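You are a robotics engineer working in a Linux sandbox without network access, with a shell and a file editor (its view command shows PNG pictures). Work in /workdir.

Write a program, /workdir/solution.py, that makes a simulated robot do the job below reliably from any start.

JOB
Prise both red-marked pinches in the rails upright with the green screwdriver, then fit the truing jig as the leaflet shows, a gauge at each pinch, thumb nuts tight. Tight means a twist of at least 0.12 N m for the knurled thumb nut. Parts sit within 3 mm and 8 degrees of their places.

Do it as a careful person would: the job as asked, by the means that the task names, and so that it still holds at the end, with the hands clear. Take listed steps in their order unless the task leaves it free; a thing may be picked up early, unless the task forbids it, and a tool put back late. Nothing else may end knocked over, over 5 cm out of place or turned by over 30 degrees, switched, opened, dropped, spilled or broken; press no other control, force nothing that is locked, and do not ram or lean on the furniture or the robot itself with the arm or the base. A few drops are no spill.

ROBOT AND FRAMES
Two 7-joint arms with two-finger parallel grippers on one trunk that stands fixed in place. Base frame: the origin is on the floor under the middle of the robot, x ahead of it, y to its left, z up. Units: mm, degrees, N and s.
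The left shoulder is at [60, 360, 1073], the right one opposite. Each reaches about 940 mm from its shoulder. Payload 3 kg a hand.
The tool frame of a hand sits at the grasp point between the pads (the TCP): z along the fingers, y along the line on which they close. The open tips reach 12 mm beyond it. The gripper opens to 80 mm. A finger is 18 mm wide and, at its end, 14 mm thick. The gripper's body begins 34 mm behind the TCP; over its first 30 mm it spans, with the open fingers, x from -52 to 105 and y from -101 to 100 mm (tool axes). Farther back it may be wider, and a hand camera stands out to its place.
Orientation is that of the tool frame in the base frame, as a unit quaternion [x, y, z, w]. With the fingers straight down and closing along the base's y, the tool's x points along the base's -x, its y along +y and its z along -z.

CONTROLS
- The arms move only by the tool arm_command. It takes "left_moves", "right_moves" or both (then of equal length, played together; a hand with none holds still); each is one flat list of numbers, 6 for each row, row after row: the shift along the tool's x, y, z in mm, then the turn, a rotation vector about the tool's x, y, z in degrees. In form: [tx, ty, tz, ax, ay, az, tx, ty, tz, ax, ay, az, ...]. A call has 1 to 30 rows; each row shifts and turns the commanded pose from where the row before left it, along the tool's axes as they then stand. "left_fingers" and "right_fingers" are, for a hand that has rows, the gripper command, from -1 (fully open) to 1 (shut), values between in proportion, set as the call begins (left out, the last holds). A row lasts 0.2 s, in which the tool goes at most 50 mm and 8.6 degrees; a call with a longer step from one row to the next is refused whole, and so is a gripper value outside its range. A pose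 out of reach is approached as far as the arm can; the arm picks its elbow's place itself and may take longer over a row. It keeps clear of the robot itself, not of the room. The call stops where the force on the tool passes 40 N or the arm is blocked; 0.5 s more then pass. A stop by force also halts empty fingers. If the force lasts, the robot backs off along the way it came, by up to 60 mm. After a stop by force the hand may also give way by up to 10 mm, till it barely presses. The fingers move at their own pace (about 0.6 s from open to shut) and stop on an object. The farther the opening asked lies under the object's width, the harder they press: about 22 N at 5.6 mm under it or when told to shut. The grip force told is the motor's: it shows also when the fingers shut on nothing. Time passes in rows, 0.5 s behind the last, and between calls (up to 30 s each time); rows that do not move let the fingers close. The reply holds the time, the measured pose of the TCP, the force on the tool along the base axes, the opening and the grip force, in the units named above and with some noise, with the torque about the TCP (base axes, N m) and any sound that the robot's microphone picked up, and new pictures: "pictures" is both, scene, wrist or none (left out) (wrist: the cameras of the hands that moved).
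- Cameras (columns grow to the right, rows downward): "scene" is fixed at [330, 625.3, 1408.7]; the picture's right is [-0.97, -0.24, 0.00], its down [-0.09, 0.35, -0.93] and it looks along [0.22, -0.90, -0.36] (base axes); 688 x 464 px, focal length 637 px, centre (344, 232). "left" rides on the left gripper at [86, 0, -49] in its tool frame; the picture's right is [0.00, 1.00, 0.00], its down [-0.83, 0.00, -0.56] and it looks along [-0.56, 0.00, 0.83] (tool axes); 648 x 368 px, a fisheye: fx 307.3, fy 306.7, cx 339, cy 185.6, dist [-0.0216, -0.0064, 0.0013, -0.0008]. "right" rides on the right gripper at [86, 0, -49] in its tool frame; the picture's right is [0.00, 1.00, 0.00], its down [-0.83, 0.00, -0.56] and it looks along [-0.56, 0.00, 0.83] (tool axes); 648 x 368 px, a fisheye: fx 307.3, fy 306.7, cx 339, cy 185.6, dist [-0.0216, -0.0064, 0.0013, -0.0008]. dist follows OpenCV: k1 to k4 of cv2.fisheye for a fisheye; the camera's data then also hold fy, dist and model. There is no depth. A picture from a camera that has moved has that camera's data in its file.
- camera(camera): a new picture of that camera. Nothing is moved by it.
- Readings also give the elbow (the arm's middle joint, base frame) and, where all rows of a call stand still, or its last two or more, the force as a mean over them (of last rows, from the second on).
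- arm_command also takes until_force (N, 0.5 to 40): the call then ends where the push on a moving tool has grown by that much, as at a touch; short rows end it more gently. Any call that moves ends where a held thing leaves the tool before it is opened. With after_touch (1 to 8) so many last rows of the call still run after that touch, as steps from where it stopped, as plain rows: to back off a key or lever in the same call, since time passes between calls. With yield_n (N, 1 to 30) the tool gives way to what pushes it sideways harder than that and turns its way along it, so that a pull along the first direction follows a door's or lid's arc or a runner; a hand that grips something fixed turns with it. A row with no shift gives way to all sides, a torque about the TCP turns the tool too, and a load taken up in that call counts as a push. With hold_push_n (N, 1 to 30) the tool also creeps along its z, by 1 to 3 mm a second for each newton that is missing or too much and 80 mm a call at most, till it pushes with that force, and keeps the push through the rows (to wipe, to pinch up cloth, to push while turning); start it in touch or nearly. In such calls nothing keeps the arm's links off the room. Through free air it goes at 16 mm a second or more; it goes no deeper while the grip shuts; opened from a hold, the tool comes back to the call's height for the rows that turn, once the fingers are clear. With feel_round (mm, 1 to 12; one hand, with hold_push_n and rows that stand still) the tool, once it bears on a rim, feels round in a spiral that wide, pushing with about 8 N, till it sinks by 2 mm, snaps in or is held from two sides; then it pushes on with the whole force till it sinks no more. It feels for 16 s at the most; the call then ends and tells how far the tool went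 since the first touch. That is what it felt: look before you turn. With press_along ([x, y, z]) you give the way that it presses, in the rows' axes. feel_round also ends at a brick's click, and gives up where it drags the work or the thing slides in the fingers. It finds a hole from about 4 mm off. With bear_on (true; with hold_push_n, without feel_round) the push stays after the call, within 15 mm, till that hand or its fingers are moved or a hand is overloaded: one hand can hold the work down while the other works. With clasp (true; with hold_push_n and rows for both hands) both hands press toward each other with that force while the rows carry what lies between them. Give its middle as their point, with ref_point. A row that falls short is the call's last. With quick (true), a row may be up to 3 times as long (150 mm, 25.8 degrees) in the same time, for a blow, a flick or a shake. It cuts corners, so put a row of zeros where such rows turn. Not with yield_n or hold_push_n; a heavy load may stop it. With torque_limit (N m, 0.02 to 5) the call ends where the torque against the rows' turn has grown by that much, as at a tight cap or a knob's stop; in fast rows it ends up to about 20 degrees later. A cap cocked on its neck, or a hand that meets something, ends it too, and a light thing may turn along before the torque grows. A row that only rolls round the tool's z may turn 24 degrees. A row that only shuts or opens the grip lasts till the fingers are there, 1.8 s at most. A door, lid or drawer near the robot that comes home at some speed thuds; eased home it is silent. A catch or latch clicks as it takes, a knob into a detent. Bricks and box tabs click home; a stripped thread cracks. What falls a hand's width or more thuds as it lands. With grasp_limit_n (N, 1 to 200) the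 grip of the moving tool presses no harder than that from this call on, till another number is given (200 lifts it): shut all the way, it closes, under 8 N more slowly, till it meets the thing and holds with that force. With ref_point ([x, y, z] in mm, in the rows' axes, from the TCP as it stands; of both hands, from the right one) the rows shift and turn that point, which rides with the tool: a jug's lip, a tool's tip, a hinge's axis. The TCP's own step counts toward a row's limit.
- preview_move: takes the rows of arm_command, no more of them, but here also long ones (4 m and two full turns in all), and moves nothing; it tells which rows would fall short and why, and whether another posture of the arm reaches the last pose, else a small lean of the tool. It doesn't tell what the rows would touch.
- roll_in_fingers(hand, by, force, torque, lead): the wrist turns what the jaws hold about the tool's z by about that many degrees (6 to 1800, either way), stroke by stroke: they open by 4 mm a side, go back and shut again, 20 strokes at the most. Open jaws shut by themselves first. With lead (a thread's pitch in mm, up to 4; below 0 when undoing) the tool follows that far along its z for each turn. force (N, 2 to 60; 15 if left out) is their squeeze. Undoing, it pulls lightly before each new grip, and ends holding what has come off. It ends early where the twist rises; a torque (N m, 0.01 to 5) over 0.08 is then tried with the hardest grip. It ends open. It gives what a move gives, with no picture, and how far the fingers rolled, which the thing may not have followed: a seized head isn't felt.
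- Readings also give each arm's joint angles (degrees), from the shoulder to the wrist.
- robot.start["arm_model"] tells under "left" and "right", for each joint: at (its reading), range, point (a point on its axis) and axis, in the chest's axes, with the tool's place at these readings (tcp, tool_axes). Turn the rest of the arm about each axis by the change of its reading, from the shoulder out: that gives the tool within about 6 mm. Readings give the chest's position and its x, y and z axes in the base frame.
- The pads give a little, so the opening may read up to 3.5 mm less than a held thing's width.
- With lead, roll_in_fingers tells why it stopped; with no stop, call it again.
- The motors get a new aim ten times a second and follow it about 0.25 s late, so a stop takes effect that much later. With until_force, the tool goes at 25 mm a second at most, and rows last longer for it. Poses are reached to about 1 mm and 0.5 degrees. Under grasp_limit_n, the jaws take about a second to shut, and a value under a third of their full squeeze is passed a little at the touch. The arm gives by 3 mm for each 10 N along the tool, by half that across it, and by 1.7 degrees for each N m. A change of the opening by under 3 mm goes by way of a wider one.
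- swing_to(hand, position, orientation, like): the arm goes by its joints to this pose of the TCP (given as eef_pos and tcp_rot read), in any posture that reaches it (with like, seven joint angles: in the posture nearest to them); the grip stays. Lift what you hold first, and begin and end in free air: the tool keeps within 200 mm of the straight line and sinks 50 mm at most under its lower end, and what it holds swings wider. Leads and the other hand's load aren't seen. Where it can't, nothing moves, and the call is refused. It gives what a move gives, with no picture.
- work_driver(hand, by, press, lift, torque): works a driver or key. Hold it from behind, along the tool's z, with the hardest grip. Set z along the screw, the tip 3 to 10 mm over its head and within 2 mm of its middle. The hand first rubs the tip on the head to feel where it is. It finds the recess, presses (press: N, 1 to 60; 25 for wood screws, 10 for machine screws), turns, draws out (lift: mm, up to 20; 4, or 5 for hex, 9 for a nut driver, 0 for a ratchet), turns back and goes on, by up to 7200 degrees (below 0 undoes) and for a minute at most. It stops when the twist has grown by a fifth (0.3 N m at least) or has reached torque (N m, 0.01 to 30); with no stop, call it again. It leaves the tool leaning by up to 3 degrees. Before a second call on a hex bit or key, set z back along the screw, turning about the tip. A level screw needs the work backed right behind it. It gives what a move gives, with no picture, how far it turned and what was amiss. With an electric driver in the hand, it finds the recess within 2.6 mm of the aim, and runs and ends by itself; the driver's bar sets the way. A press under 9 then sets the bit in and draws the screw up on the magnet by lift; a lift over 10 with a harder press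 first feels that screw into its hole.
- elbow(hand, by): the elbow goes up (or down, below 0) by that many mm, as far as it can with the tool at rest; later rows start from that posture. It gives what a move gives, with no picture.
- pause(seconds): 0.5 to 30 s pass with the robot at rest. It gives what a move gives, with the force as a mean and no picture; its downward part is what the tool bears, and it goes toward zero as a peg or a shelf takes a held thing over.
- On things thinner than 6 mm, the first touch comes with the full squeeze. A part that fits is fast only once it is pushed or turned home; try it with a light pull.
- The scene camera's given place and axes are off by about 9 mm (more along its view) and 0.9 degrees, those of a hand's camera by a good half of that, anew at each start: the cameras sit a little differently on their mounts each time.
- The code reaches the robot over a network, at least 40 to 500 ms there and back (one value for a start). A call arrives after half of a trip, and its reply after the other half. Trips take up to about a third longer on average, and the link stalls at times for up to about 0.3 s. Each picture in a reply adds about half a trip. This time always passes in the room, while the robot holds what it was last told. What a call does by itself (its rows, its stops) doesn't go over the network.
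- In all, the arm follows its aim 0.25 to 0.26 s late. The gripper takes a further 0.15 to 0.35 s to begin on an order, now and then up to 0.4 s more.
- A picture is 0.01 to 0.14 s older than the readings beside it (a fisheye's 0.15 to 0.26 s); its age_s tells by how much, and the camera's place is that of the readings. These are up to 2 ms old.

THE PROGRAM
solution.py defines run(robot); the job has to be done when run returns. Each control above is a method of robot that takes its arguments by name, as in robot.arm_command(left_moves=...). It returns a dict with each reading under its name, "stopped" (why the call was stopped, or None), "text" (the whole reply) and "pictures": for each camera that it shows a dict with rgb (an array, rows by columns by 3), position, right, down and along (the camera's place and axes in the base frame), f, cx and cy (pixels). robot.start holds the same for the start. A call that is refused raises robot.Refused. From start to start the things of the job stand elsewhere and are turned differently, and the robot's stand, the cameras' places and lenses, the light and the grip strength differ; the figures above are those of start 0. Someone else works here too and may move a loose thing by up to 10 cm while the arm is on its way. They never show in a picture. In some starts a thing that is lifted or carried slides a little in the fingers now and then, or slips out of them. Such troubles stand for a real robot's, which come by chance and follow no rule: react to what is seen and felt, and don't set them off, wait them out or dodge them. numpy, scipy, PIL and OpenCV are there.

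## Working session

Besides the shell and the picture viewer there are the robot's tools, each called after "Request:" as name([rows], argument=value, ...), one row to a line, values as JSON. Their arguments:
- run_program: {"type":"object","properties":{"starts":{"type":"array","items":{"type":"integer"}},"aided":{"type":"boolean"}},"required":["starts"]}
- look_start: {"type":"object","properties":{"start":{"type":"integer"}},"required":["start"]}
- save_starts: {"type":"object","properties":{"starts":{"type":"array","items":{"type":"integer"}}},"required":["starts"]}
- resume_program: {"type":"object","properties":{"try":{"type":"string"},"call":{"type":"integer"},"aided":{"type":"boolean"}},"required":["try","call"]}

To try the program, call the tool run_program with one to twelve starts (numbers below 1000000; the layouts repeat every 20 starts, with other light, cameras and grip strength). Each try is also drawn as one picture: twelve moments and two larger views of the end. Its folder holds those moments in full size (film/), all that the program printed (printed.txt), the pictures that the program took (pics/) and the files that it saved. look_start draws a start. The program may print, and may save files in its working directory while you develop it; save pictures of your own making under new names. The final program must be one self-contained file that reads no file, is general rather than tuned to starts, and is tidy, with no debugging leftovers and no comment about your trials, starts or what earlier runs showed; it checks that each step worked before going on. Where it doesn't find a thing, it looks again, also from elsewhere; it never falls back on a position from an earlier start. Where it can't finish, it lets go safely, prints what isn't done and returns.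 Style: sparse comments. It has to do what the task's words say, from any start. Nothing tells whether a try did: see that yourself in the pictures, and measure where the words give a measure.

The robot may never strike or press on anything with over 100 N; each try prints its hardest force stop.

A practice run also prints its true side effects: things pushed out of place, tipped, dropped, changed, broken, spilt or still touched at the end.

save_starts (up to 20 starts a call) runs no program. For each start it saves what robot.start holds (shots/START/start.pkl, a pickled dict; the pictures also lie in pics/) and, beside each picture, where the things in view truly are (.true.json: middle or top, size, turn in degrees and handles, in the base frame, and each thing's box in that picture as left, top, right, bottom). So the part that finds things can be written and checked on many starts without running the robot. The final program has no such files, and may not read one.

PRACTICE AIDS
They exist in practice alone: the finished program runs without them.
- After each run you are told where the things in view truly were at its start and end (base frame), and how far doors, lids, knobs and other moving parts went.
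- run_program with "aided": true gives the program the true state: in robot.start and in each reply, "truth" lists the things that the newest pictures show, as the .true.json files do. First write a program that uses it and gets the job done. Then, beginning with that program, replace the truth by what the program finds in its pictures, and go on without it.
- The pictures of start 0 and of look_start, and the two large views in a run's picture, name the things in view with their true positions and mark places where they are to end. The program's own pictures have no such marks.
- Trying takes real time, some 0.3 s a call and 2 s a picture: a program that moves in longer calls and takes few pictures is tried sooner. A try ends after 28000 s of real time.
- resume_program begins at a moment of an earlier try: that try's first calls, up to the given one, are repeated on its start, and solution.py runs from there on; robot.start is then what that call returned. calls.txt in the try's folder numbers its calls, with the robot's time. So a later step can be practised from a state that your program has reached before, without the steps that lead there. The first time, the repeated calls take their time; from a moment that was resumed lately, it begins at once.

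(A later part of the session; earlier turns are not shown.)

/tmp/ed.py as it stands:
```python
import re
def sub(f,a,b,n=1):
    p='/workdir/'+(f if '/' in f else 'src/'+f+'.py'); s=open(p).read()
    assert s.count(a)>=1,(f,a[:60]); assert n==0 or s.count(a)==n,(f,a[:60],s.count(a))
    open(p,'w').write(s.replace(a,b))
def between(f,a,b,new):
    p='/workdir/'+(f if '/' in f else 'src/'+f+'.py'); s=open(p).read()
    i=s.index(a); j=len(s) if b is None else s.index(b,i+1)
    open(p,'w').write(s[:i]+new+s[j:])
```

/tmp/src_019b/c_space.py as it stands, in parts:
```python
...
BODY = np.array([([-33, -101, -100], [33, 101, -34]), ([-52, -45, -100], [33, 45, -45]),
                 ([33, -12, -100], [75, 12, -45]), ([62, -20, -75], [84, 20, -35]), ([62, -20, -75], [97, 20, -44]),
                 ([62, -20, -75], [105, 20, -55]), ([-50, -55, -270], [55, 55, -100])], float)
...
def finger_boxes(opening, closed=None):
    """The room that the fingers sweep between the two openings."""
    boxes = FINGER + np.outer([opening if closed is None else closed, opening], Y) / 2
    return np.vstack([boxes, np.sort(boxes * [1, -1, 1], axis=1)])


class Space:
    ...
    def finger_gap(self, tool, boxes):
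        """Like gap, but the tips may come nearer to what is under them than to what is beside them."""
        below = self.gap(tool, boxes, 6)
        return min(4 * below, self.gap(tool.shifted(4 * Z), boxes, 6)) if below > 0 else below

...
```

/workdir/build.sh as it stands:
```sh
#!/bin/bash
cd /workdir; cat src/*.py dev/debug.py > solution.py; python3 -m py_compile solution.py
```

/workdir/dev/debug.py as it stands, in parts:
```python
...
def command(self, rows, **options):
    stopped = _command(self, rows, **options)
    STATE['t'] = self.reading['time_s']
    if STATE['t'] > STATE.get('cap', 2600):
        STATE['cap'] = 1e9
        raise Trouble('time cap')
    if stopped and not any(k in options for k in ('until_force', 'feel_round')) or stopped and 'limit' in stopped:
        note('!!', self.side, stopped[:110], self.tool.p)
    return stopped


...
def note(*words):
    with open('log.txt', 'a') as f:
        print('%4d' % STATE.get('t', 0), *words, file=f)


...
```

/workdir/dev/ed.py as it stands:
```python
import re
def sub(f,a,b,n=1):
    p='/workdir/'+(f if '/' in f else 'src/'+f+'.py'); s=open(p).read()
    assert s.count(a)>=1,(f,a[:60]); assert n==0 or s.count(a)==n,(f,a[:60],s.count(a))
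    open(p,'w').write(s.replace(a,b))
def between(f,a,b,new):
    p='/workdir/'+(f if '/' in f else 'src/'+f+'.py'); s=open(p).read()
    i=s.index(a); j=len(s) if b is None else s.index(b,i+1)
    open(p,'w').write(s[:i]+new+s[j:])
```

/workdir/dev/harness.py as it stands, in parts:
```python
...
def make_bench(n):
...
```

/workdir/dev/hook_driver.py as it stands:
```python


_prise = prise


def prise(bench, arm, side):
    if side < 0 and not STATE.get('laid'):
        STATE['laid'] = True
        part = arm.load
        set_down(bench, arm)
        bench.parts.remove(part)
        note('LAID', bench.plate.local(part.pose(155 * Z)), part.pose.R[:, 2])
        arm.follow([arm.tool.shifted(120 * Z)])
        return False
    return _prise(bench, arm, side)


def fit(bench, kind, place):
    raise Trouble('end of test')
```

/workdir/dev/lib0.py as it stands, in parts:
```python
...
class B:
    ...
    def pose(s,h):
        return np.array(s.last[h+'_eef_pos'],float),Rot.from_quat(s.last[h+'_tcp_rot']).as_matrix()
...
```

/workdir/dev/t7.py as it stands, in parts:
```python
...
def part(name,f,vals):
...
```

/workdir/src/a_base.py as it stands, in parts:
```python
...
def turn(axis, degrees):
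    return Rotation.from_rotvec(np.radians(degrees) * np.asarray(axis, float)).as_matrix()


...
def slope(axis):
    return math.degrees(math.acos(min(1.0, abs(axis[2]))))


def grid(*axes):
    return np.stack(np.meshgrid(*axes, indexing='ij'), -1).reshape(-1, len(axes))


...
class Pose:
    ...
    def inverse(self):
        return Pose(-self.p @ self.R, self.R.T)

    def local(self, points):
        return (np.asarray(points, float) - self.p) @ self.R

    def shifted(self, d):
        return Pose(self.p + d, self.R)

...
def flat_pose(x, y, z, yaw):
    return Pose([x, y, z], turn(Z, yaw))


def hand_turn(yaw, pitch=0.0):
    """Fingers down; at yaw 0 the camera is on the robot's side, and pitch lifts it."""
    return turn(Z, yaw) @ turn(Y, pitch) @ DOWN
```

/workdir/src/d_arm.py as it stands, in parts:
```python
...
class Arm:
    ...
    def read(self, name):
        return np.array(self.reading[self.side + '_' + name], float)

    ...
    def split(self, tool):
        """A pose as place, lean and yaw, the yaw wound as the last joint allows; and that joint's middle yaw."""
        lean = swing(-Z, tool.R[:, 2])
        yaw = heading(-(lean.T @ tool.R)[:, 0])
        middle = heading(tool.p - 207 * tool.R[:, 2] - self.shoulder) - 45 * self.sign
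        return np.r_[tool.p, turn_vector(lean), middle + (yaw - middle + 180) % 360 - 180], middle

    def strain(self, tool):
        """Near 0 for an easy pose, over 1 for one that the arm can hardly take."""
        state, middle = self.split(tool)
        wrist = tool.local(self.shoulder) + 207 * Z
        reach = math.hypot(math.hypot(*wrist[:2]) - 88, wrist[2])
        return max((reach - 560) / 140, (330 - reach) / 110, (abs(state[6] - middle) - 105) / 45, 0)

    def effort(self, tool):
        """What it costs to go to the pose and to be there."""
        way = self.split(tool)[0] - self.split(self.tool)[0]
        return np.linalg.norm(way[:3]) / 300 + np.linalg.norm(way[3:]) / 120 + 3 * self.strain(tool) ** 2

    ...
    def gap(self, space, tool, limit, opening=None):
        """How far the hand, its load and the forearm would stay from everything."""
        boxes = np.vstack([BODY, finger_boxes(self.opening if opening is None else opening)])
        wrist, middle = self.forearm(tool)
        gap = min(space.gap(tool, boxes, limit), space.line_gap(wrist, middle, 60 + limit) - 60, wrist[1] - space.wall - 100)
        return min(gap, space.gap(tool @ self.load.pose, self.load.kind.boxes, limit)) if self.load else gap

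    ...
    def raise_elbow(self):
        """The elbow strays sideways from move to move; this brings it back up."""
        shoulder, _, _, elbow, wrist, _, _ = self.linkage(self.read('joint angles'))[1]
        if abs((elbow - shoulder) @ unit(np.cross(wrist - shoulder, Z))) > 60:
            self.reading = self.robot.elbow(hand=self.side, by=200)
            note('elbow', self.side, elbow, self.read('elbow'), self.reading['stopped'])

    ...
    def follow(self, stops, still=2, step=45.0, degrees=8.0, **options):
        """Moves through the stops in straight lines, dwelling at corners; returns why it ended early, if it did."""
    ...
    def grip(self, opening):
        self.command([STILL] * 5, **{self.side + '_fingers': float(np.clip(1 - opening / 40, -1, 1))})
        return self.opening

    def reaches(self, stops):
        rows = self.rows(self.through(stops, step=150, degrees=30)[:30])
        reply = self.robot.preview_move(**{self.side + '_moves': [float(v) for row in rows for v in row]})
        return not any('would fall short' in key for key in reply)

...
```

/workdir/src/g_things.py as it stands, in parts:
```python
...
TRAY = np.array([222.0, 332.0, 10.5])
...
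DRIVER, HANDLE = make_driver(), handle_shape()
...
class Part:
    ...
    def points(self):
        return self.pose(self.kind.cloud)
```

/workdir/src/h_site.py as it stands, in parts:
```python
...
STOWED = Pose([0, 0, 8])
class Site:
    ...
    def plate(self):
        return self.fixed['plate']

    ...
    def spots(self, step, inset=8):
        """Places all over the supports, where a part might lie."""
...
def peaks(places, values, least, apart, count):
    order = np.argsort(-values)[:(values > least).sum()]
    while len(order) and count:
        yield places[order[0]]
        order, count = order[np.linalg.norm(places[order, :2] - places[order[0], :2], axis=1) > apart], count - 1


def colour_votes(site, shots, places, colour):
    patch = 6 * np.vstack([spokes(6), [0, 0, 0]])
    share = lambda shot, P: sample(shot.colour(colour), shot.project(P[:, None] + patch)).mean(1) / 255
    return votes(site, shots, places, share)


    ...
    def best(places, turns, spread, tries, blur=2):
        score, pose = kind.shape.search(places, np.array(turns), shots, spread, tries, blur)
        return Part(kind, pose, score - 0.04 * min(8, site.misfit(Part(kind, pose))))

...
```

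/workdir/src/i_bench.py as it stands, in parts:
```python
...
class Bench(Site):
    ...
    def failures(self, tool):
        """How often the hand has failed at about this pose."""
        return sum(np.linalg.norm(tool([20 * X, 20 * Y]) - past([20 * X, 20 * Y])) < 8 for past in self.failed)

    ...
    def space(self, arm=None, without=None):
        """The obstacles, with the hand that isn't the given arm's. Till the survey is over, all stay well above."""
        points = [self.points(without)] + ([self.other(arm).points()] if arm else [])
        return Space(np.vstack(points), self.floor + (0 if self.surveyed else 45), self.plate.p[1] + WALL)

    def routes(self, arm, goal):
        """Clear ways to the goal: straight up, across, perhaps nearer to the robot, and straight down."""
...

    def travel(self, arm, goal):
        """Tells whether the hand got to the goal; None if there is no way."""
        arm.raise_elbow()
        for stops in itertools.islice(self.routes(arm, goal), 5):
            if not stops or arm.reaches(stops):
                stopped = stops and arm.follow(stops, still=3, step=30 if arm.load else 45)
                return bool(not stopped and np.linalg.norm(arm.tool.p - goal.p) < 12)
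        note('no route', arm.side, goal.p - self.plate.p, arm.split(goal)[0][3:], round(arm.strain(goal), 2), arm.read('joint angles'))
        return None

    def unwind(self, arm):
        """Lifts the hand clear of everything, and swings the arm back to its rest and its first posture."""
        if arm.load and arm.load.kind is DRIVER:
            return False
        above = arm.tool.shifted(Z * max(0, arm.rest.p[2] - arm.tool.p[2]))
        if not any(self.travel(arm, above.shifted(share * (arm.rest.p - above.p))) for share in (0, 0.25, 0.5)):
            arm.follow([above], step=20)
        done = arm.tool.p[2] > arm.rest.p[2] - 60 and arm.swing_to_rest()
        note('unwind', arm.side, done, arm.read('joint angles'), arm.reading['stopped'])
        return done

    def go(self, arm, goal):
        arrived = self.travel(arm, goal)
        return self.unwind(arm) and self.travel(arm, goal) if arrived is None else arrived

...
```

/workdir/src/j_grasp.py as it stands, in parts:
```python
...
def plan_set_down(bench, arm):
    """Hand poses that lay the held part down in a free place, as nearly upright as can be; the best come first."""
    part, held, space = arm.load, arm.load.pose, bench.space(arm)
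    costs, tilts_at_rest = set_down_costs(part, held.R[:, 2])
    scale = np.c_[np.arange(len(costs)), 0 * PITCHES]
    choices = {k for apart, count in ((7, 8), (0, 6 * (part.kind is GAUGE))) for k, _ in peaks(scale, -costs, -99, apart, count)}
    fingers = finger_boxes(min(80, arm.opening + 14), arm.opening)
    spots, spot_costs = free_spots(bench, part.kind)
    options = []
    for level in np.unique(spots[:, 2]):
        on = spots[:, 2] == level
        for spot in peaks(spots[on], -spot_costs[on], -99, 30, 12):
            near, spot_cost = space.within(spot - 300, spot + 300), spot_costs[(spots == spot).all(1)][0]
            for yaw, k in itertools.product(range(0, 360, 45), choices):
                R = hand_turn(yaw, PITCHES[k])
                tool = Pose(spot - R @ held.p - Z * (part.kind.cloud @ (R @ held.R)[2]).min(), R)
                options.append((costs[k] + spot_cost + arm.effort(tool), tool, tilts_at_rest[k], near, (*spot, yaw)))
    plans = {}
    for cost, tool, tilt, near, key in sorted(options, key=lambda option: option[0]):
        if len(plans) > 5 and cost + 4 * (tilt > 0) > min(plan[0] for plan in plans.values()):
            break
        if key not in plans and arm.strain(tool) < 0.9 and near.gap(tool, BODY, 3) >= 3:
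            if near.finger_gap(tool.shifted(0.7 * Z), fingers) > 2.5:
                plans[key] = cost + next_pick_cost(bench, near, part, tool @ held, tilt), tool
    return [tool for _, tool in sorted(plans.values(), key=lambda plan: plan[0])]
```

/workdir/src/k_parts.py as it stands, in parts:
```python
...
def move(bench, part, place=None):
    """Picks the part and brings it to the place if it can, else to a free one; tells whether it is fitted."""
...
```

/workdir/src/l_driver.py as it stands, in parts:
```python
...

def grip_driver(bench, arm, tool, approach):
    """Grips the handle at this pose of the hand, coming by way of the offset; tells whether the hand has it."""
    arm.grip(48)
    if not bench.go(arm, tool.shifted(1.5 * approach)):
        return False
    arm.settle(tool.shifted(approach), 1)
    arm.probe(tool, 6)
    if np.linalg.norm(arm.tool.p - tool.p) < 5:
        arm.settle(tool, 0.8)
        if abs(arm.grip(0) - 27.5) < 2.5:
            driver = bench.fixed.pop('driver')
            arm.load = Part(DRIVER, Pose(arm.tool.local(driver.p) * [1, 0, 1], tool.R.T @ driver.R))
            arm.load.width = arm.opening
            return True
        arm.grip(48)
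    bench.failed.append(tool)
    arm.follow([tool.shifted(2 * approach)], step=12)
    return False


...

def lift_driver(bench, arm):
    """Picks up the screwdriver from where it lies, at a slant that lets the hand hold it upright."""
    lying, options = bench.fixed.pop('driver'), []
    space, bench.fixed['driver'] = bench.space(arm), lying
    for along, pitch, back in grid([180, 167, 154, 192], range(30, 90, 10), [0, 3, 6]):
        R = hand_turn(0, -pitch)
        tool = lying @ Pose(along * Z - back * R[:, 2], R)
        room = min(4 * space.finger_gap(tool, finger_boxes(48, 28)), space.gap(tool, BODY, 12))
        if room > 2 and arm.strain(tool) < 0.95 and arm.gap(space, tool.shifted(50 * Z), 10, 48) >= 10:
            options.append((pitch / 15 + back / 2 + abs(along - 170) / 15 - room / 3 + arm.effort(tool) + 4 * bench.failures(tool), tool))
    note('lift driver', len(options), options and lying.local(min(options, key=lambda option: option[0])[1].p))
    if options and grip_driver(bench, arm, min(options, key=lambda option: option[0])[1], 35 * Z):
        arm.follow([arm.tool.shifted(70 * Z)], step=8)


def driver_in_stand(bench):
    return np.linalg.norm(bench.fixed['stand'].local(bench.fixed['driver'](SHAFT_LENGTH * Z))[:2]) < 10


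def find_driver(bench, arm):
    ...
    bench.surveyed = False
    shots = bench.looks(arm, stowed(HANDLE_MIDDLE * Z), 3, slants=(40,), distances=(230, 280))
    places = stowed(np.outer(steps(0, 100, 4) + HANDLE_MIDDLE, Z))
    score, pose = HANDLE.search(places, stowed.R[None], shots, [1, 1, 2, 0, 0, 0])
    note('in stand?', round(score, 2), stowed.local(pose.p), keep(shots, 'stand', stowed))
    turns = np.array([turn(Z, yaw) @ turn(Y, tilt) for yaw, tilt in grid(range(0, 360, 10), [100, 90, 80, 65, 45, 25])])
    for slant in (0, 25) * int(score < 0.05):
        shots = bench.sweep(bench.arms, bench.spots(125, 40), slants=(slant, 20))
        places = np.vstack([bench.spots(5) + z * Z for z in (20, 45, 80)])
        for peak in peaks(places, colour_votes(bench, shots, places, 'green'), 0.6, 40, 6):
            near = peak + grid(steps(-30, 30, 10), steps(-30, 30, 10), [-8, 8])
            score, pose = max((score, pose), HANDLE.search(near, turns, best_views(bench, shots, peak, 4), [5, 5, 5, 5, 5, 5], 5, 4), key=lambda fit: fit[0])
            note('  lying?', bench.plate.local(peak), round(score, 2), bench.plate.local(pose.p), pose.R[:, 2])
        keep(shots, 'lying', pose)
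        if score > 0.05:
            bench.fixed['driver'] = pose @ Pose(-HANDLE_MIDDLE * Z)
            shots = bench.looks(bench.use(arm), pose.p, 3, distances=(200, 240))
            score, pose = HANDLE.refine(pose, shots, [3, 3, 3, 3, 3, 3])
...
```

View /workdir/runs/020_start83/film.png

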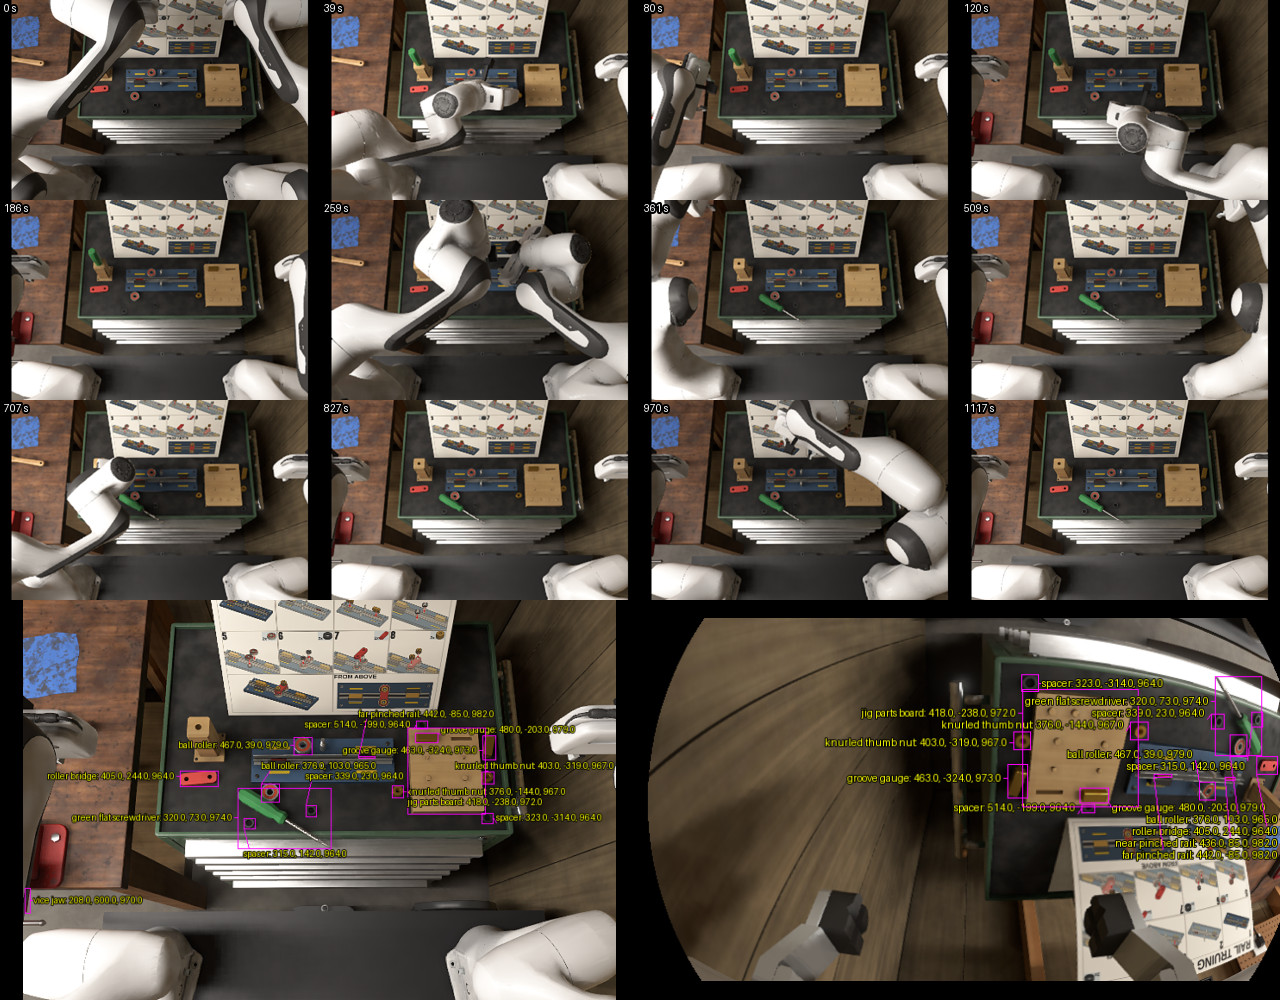

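```bash
cd /workdir; cat > /tmp/e.py <<'E'
exec(open('/workdir/dev/ed.py').read())
between('j_grasp',"                tool = Pose(spot - R @ held.p - Z","    plans = {}","""                P = held(part.kind.cloud) @ R.T
                tool = Pose(spot - np.r_[P[:, :2].mean(0), P[:, 2].min()], R)
                if (np.abs(bench.fixed['tray'].local(P + tool.p)[:, :2]) < TRAY[:2]).all():
                    options.append((costs[k] + spot_cost + arm.effort(tool), tool, tilts_at_rest[k], near, (*spot, yaw)))
""")
between('l_driver',"def grip_driver(","    if not bench.go(arm, tool.shifted(1.5","""def grip_driver(bench, arm, tool, approach, opening=48):
    \"\"\"Grips the handle at this pose of the hand, coming by way of the offset; tells whether the hand has it.\"\"\"
    arm.grip(opening)
""")
sub('l_driver',"            return True\n        arm.grip(48)\n","            return True\n        arm.grip(opening)\n")
between('l_driver',"def lift_driver(","def driver_in_stand",'''def plan_lift(bench, arm):
    """A grip on the lying screwdriver, at a slant that lets the hand hold it upright: pose and opening, or None."""
    lying, options = bench.fixed.pop('driver'), []
    space, bench.fixed['driver'] = bench.space(arm), lying
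    for along, pitch, back, opening in grid(range(146, 197, 10), [*range(30, 101, 10), -70, -80], [0, 3, 6], [46, 37]):
        R = hand_turn(0, -pitch) if pitch > 0 else hand_turn(180, -pitch)
        tool = lying @ Pose(along * Z - back * R[:, 2], R)
        cost = abs(pitch) / 10 + back / 2 + abs(along - 170) / 15 - opening / 9 + 4 * bench.failures(tool)
        options += [(cost + arm.effort(tool), tool, opening)] * int(arm.strain(tool) < 0.95)
    for _, tool, opening in sorted(options, key=lambda option: option[0]):
        if space.finger_gap(tool, finger_boxes(opening, 28)) > 1 and space.gap(tool, BODY, 3) >= 3:
            if arm.gap(space, tool.shifted(50 * Z), 10, opening) >= 10:
                return tool, opening
    return None


def lift_driver(bench, arm):
    plan = plan_lift(bench, arm)
    note('lift driver', plan and (bench.fixed['driver'].local(plan[0].p), slope(plan[0].R[:, 2]), plan[1]))
    if not plan:
        distance = lambda part: np.linalg.norm(part.pose.p - bench.fixed['driver'](170 * Z))
        move(bench, min(bench.parts, key=distance))
    elif grip_driver(bench, arm, plan[0], 35 * Z, plan[1]):
        arm.follow([arm.tool.shifted(70 * Z)], step=8)


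''')
sub('l_driver',"for peak in peaks(places, colour_votes(bench, shots, places, 'green'), 0.6, 40, 6):","for peak in peaks(places, colour_votes(bench, shots, places, 'green'), 0.6, 40, 8):")
sub('l_driver',"places = np.vstack([bench.spots(5) + z * Z","places = np.vstack([bench.spots(5, 18) + z * Z")
between('i_bench',"    def travel(","    def unwind",'''    def travel(self, arm, goal):
        """Tells whether the hand got to the goal; None if the arm has no way there."""
        arm.raise_elbow()
        for stops in itertools.islice(self.routes(arm, goal), 5):
            if not stops or arm.reaches(stops):
                stopped = stops and arm.follow(stops, still=3, step=30 if arm.load else 45)
                if not stopped or 'blocked' not in stopped:
                    return bool(not stopped and np.linalg.norm(arm.tool.p - goal.p) < 12)
                break
        note('no route', arm.side, goal.p - self.plate.p, arm.split(goal)[0][3:], round(arm.strain(goal), 2), arm.read('joint angles'))
        return None

''')
sub('d_arm',"note('elbow', self.side, elbow, self.read('elbow'), self.reading['stopped'])","note('elbow', self.side, elbow, self.read('elbow'), self.read('joint angles'), self.reading['stopped'])")
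sub('dev/debug.py',"stopped[:110], self.tool.p)","stopped[:110], self.tool.p, self.read('joint angles'))")
E
python3 /tmp/e.py; cat > dev/t38.py <<'E'
exec(open('/workdir/dev/harness.py').read().split("if __name__")[0])
rng=np.random.default_rng(int(sys.argv[1])); res=[]
b=make_bench(3); b.fixed['driver']=b.plate@Pose([-93.2,117.3,2.7],turn(Z,58)@turn(Y,90))@Pose(-155*Z); p=plan_lift(b,b.left); print('83:',p and (b.fixed['driver'].local(p[0].p),slope(p[0].R[:,2]),p[1]))
for i in range(30):
    n=rng.integers(20); b=make_bench(n); del b.fixed['driver']; Q=b.points(); Q=Q[Q[:,2]<1030]
    while 1:
        tip=b.plate([rng.normal(0,25),rng.uniform(-100,200),0]); a=rng.uniform(0,360); best=None
        for t in range(70,101,2):
            R=turn(Z,a)@turn(Y,t); P=Pose(tip,R)(DRIVER.cloud); d,k=cKDTree(P[:,:2]).query(Q[:,:2]); 
            near=d<2; low=np.array([0.]); 
            z=np.interp(Pose(tip,R).local(np.c_[Q[near,:2],0*Q[near,2]+tip[2]])[:,2],[0,99,100,205],[4,4,14,14])
            axis=tip[2]+Pose(tip,turn(Z,a)).local(Q[near])[:,0]/np.tan(np.radians(t))
            up=max((Q[near,2]+z-axis).max(initial=-99),960-P[:,2].min()); pose=Pose(tip+up*Z,R)
            if best is None or pose(135*Z)[2]<best(135*Z)[2]: best=pose
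        L=b.plate.local(best(np.outer([0,205],Z)))
        if (L[:,0]>-140).all() and (L[:,0]<95).all() and np.hypot(*(L[1,:2]-[30,225]))>50: break
    b.fixed['driver']=best; t=time.time(); p=plan_lift(b,b.left)
    s=''
    if p:
        held=p[0].inverse()@best; st=b.fixed['stand']@STOWED
        s=[round(min(max(b.left.strain(st@flat_pose(0,0,z,y+r)@held.inverse()) for z in (0,118))+9*(b.left.gap(b.space(b.left),st@flat_pose(0,0,118,y+r)@held.inverse(),14)<14) for y in (0,180)),1) for r in (0,45,90,135)]
    print(n,int(a),L[1].astype(int),p and int(np.degrees(np.arccos(-p[0].R[:,2]@best.R[:,2]))),s,'%.0fs'%(time.time()-t),flush=True)
E
export OMP_NUM_THREADS=1; timeout 500 python3 dev/t38.py 1 2>&1 | sed 's/np.float64//g'
```

```text
83: None
9 118 [-96 239   1] 80 [(0.2), np.int64(0), (0.2), (1.2)] 0s
10 100 [-45 326  14] 30 [np.int64(0), (0.2), np.int64(0), np.int64(0)] 0s
9 260 [-5 -1 62] 30 [np.int64(0), (0.2), np.int64(0), np.int64(0)] 0s
9 302 [  92 -195   21] None  0s
11 283 [ 61 -91  44] 89 [(0.1), (0.4), np.int64(0), (0.1)] 0s
10 68 [ 52 329  55] 29 [np.int64(0), (0.2), np.int64(0), np.int64(0)] 0s
9 230 [-126 -192   21] 40 [np.int64(0), (0.3), np.int64(0), np.int64(0)] 0s
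1 242 [ -75 -274   29] 70 [(0.2), (0.5), np.int64(0), (0.1)] 0s
9 76 [ 67 326  56] 30 [np.int64(0), (0.2), np.int64(0), np.int64(0)] 0s
18 297 [  63 -263   21] 100 [(0.9), np.int64(0), (0.1), (0.9)] 0s
9 248 [ -73 -196   28] 39 [np.int64(0), (0.3), np.int64(0), np.int64(0)] 0s
3 261 [ -34 -187   21] 50 [(0.6), np.int64(0), np.int64(0), (0.6)] 0s
10 87 [-13 402   3] 39 [np.int64(0), (0.3), np.int64(0), np.int64(0)] 0s
13 92 [-12 126  31] 80 [np.int64(0), np.int64(0), (0.6), (1.4)] 0s
18 135 [-123   81    1] 80 [(0.7), np.int64(0), np.int64(0), (0.7)] 0s
15 261 [-11 -38  76] 29 [np.int64(0), (0.2), np.int64(0), np.int64(0)] 0s
11 113 [-111  173   11] 70 [(0.0), np.int64(0), (0.4), (1.3)] 0s
7 273 [  1 -65  50] 29 [np.int64(0), (0.2), np.int64(0), np.int64(0)] 0s
14 282 [  43 -148   31] 80 [(0.6), (0.2), np.int64(0), (0.6)] 0s
11 141 [-106   84   13] 70 [(0.0), np.int64(0), (0.4), (1.3)] 0s
18 272 [26  1 61] 29 [np.int64(0), np.int64(0), np.int64(0), np.int64(0)] 0s
4 102 [-87 391  10] 40 [np.int64(0), (0.3), np.int64(0), np.int64(0)] 0s
10 103 [  2 279  71] 30 [np.int64(0), (0.2), (0.0), np.int64(0)] 0s
14 278 [  77 -140   18] None  1s
1 67 [61 96 43] 70 [(0.2), np.int64(0), (0.2), (1.1)] 1s
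10 99 [-41 317  14] 30 [np.int64(0), (0.2), np.int64(0), np.int64(0)] 0s
8 69 [ 55 140  13] 100 [(0.2), (0.4), np.int64(0), (0.2)] 2s
2 241 [-87 -40   7] 50 [np.int64(0), (0.5), (0.1), np.int64(0)] 1s
13 103 [-45 175  17] 80 [np.int64(0), np.int64(0), (0.6), (1.4)] 1s
16 77 [ 48 121  29] 80 [(0.2), np.int64(0), (0.1), (1.1)] 1s
```

```bash
cd /workdir; ls; cat build.sh; wc -l src/*.py dev/debug.py dev/hook_driver.py; cat /tmp/f.sh; ls runs
```

```text
__pycache__
build.sh
data
dev
pics
runs
shots
solution.py
src
start0
truth_tab.py
v
#!/bin/bash
cd /workdir; cat src/*.py dev/debug.py > solution.py; python3 -m py_compile solution.py
    92 src/a_base.py
   131 src/b_shot.py
    61 src/c_space.py
   176 src/d_arm.py
    86 src/e_cal.py
   111 src/f_shape.py
   189 src/g_things.py
   236 src/h_site.py
   247 src/i_bench.py
   202 src/j_grasp.py
   299 src/k_parts.py
   246 src/l_driver.py
    39 src/z_run.py
    88 dev/debug.py
    19 dev/hook_driver.py
  2222 total
g () { sed -n "/${3:-stow}/,\$p" data/r$1/$2/log.txt | grep -v "elbow\|stow\|lean" | sed -E 's/np.float64//g; s/  */ /g; s/\[ /[/g; s/; the commanded pose is now the measured one//; s/([0-9]\.[0-9]{2})[0-9]+/\1/g' | cut -c1-${4:-130}; }
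cpy () { for d in runs/$1_start*; do n=${d##*start}; mkdir -p data/r$1/$n; s=$(dirname $(find $d -name log.txt)); cp $s/*.pkl $s/log.txt $d/calls.txt data/r$1/$n/ 2>/dev/null; done; }
002_start1
003_start0
004_start0
005_start0
006_start0
007_start0
008_start0
009_start2
010_start4
011_start4
012_start0
012_start2
012_start4
013_start20
013_start21
013_start22
013_start23
013_start25
013_start26
013_start27
013_start28
013_start30
013_start31
014_start0
015_start24
016_start24
017_start22
018_start40
018_start41
018_start42
018_start43
018_start44
018_start45
018_start46
018_start47
018_start48
018_start49
019_start60
019_start66
019_start67
019_start69
019_start71
019_start72
019_start74
019_start77
019_start78
019_start79
020_start82
020_start83
020_start87
020_start88
```

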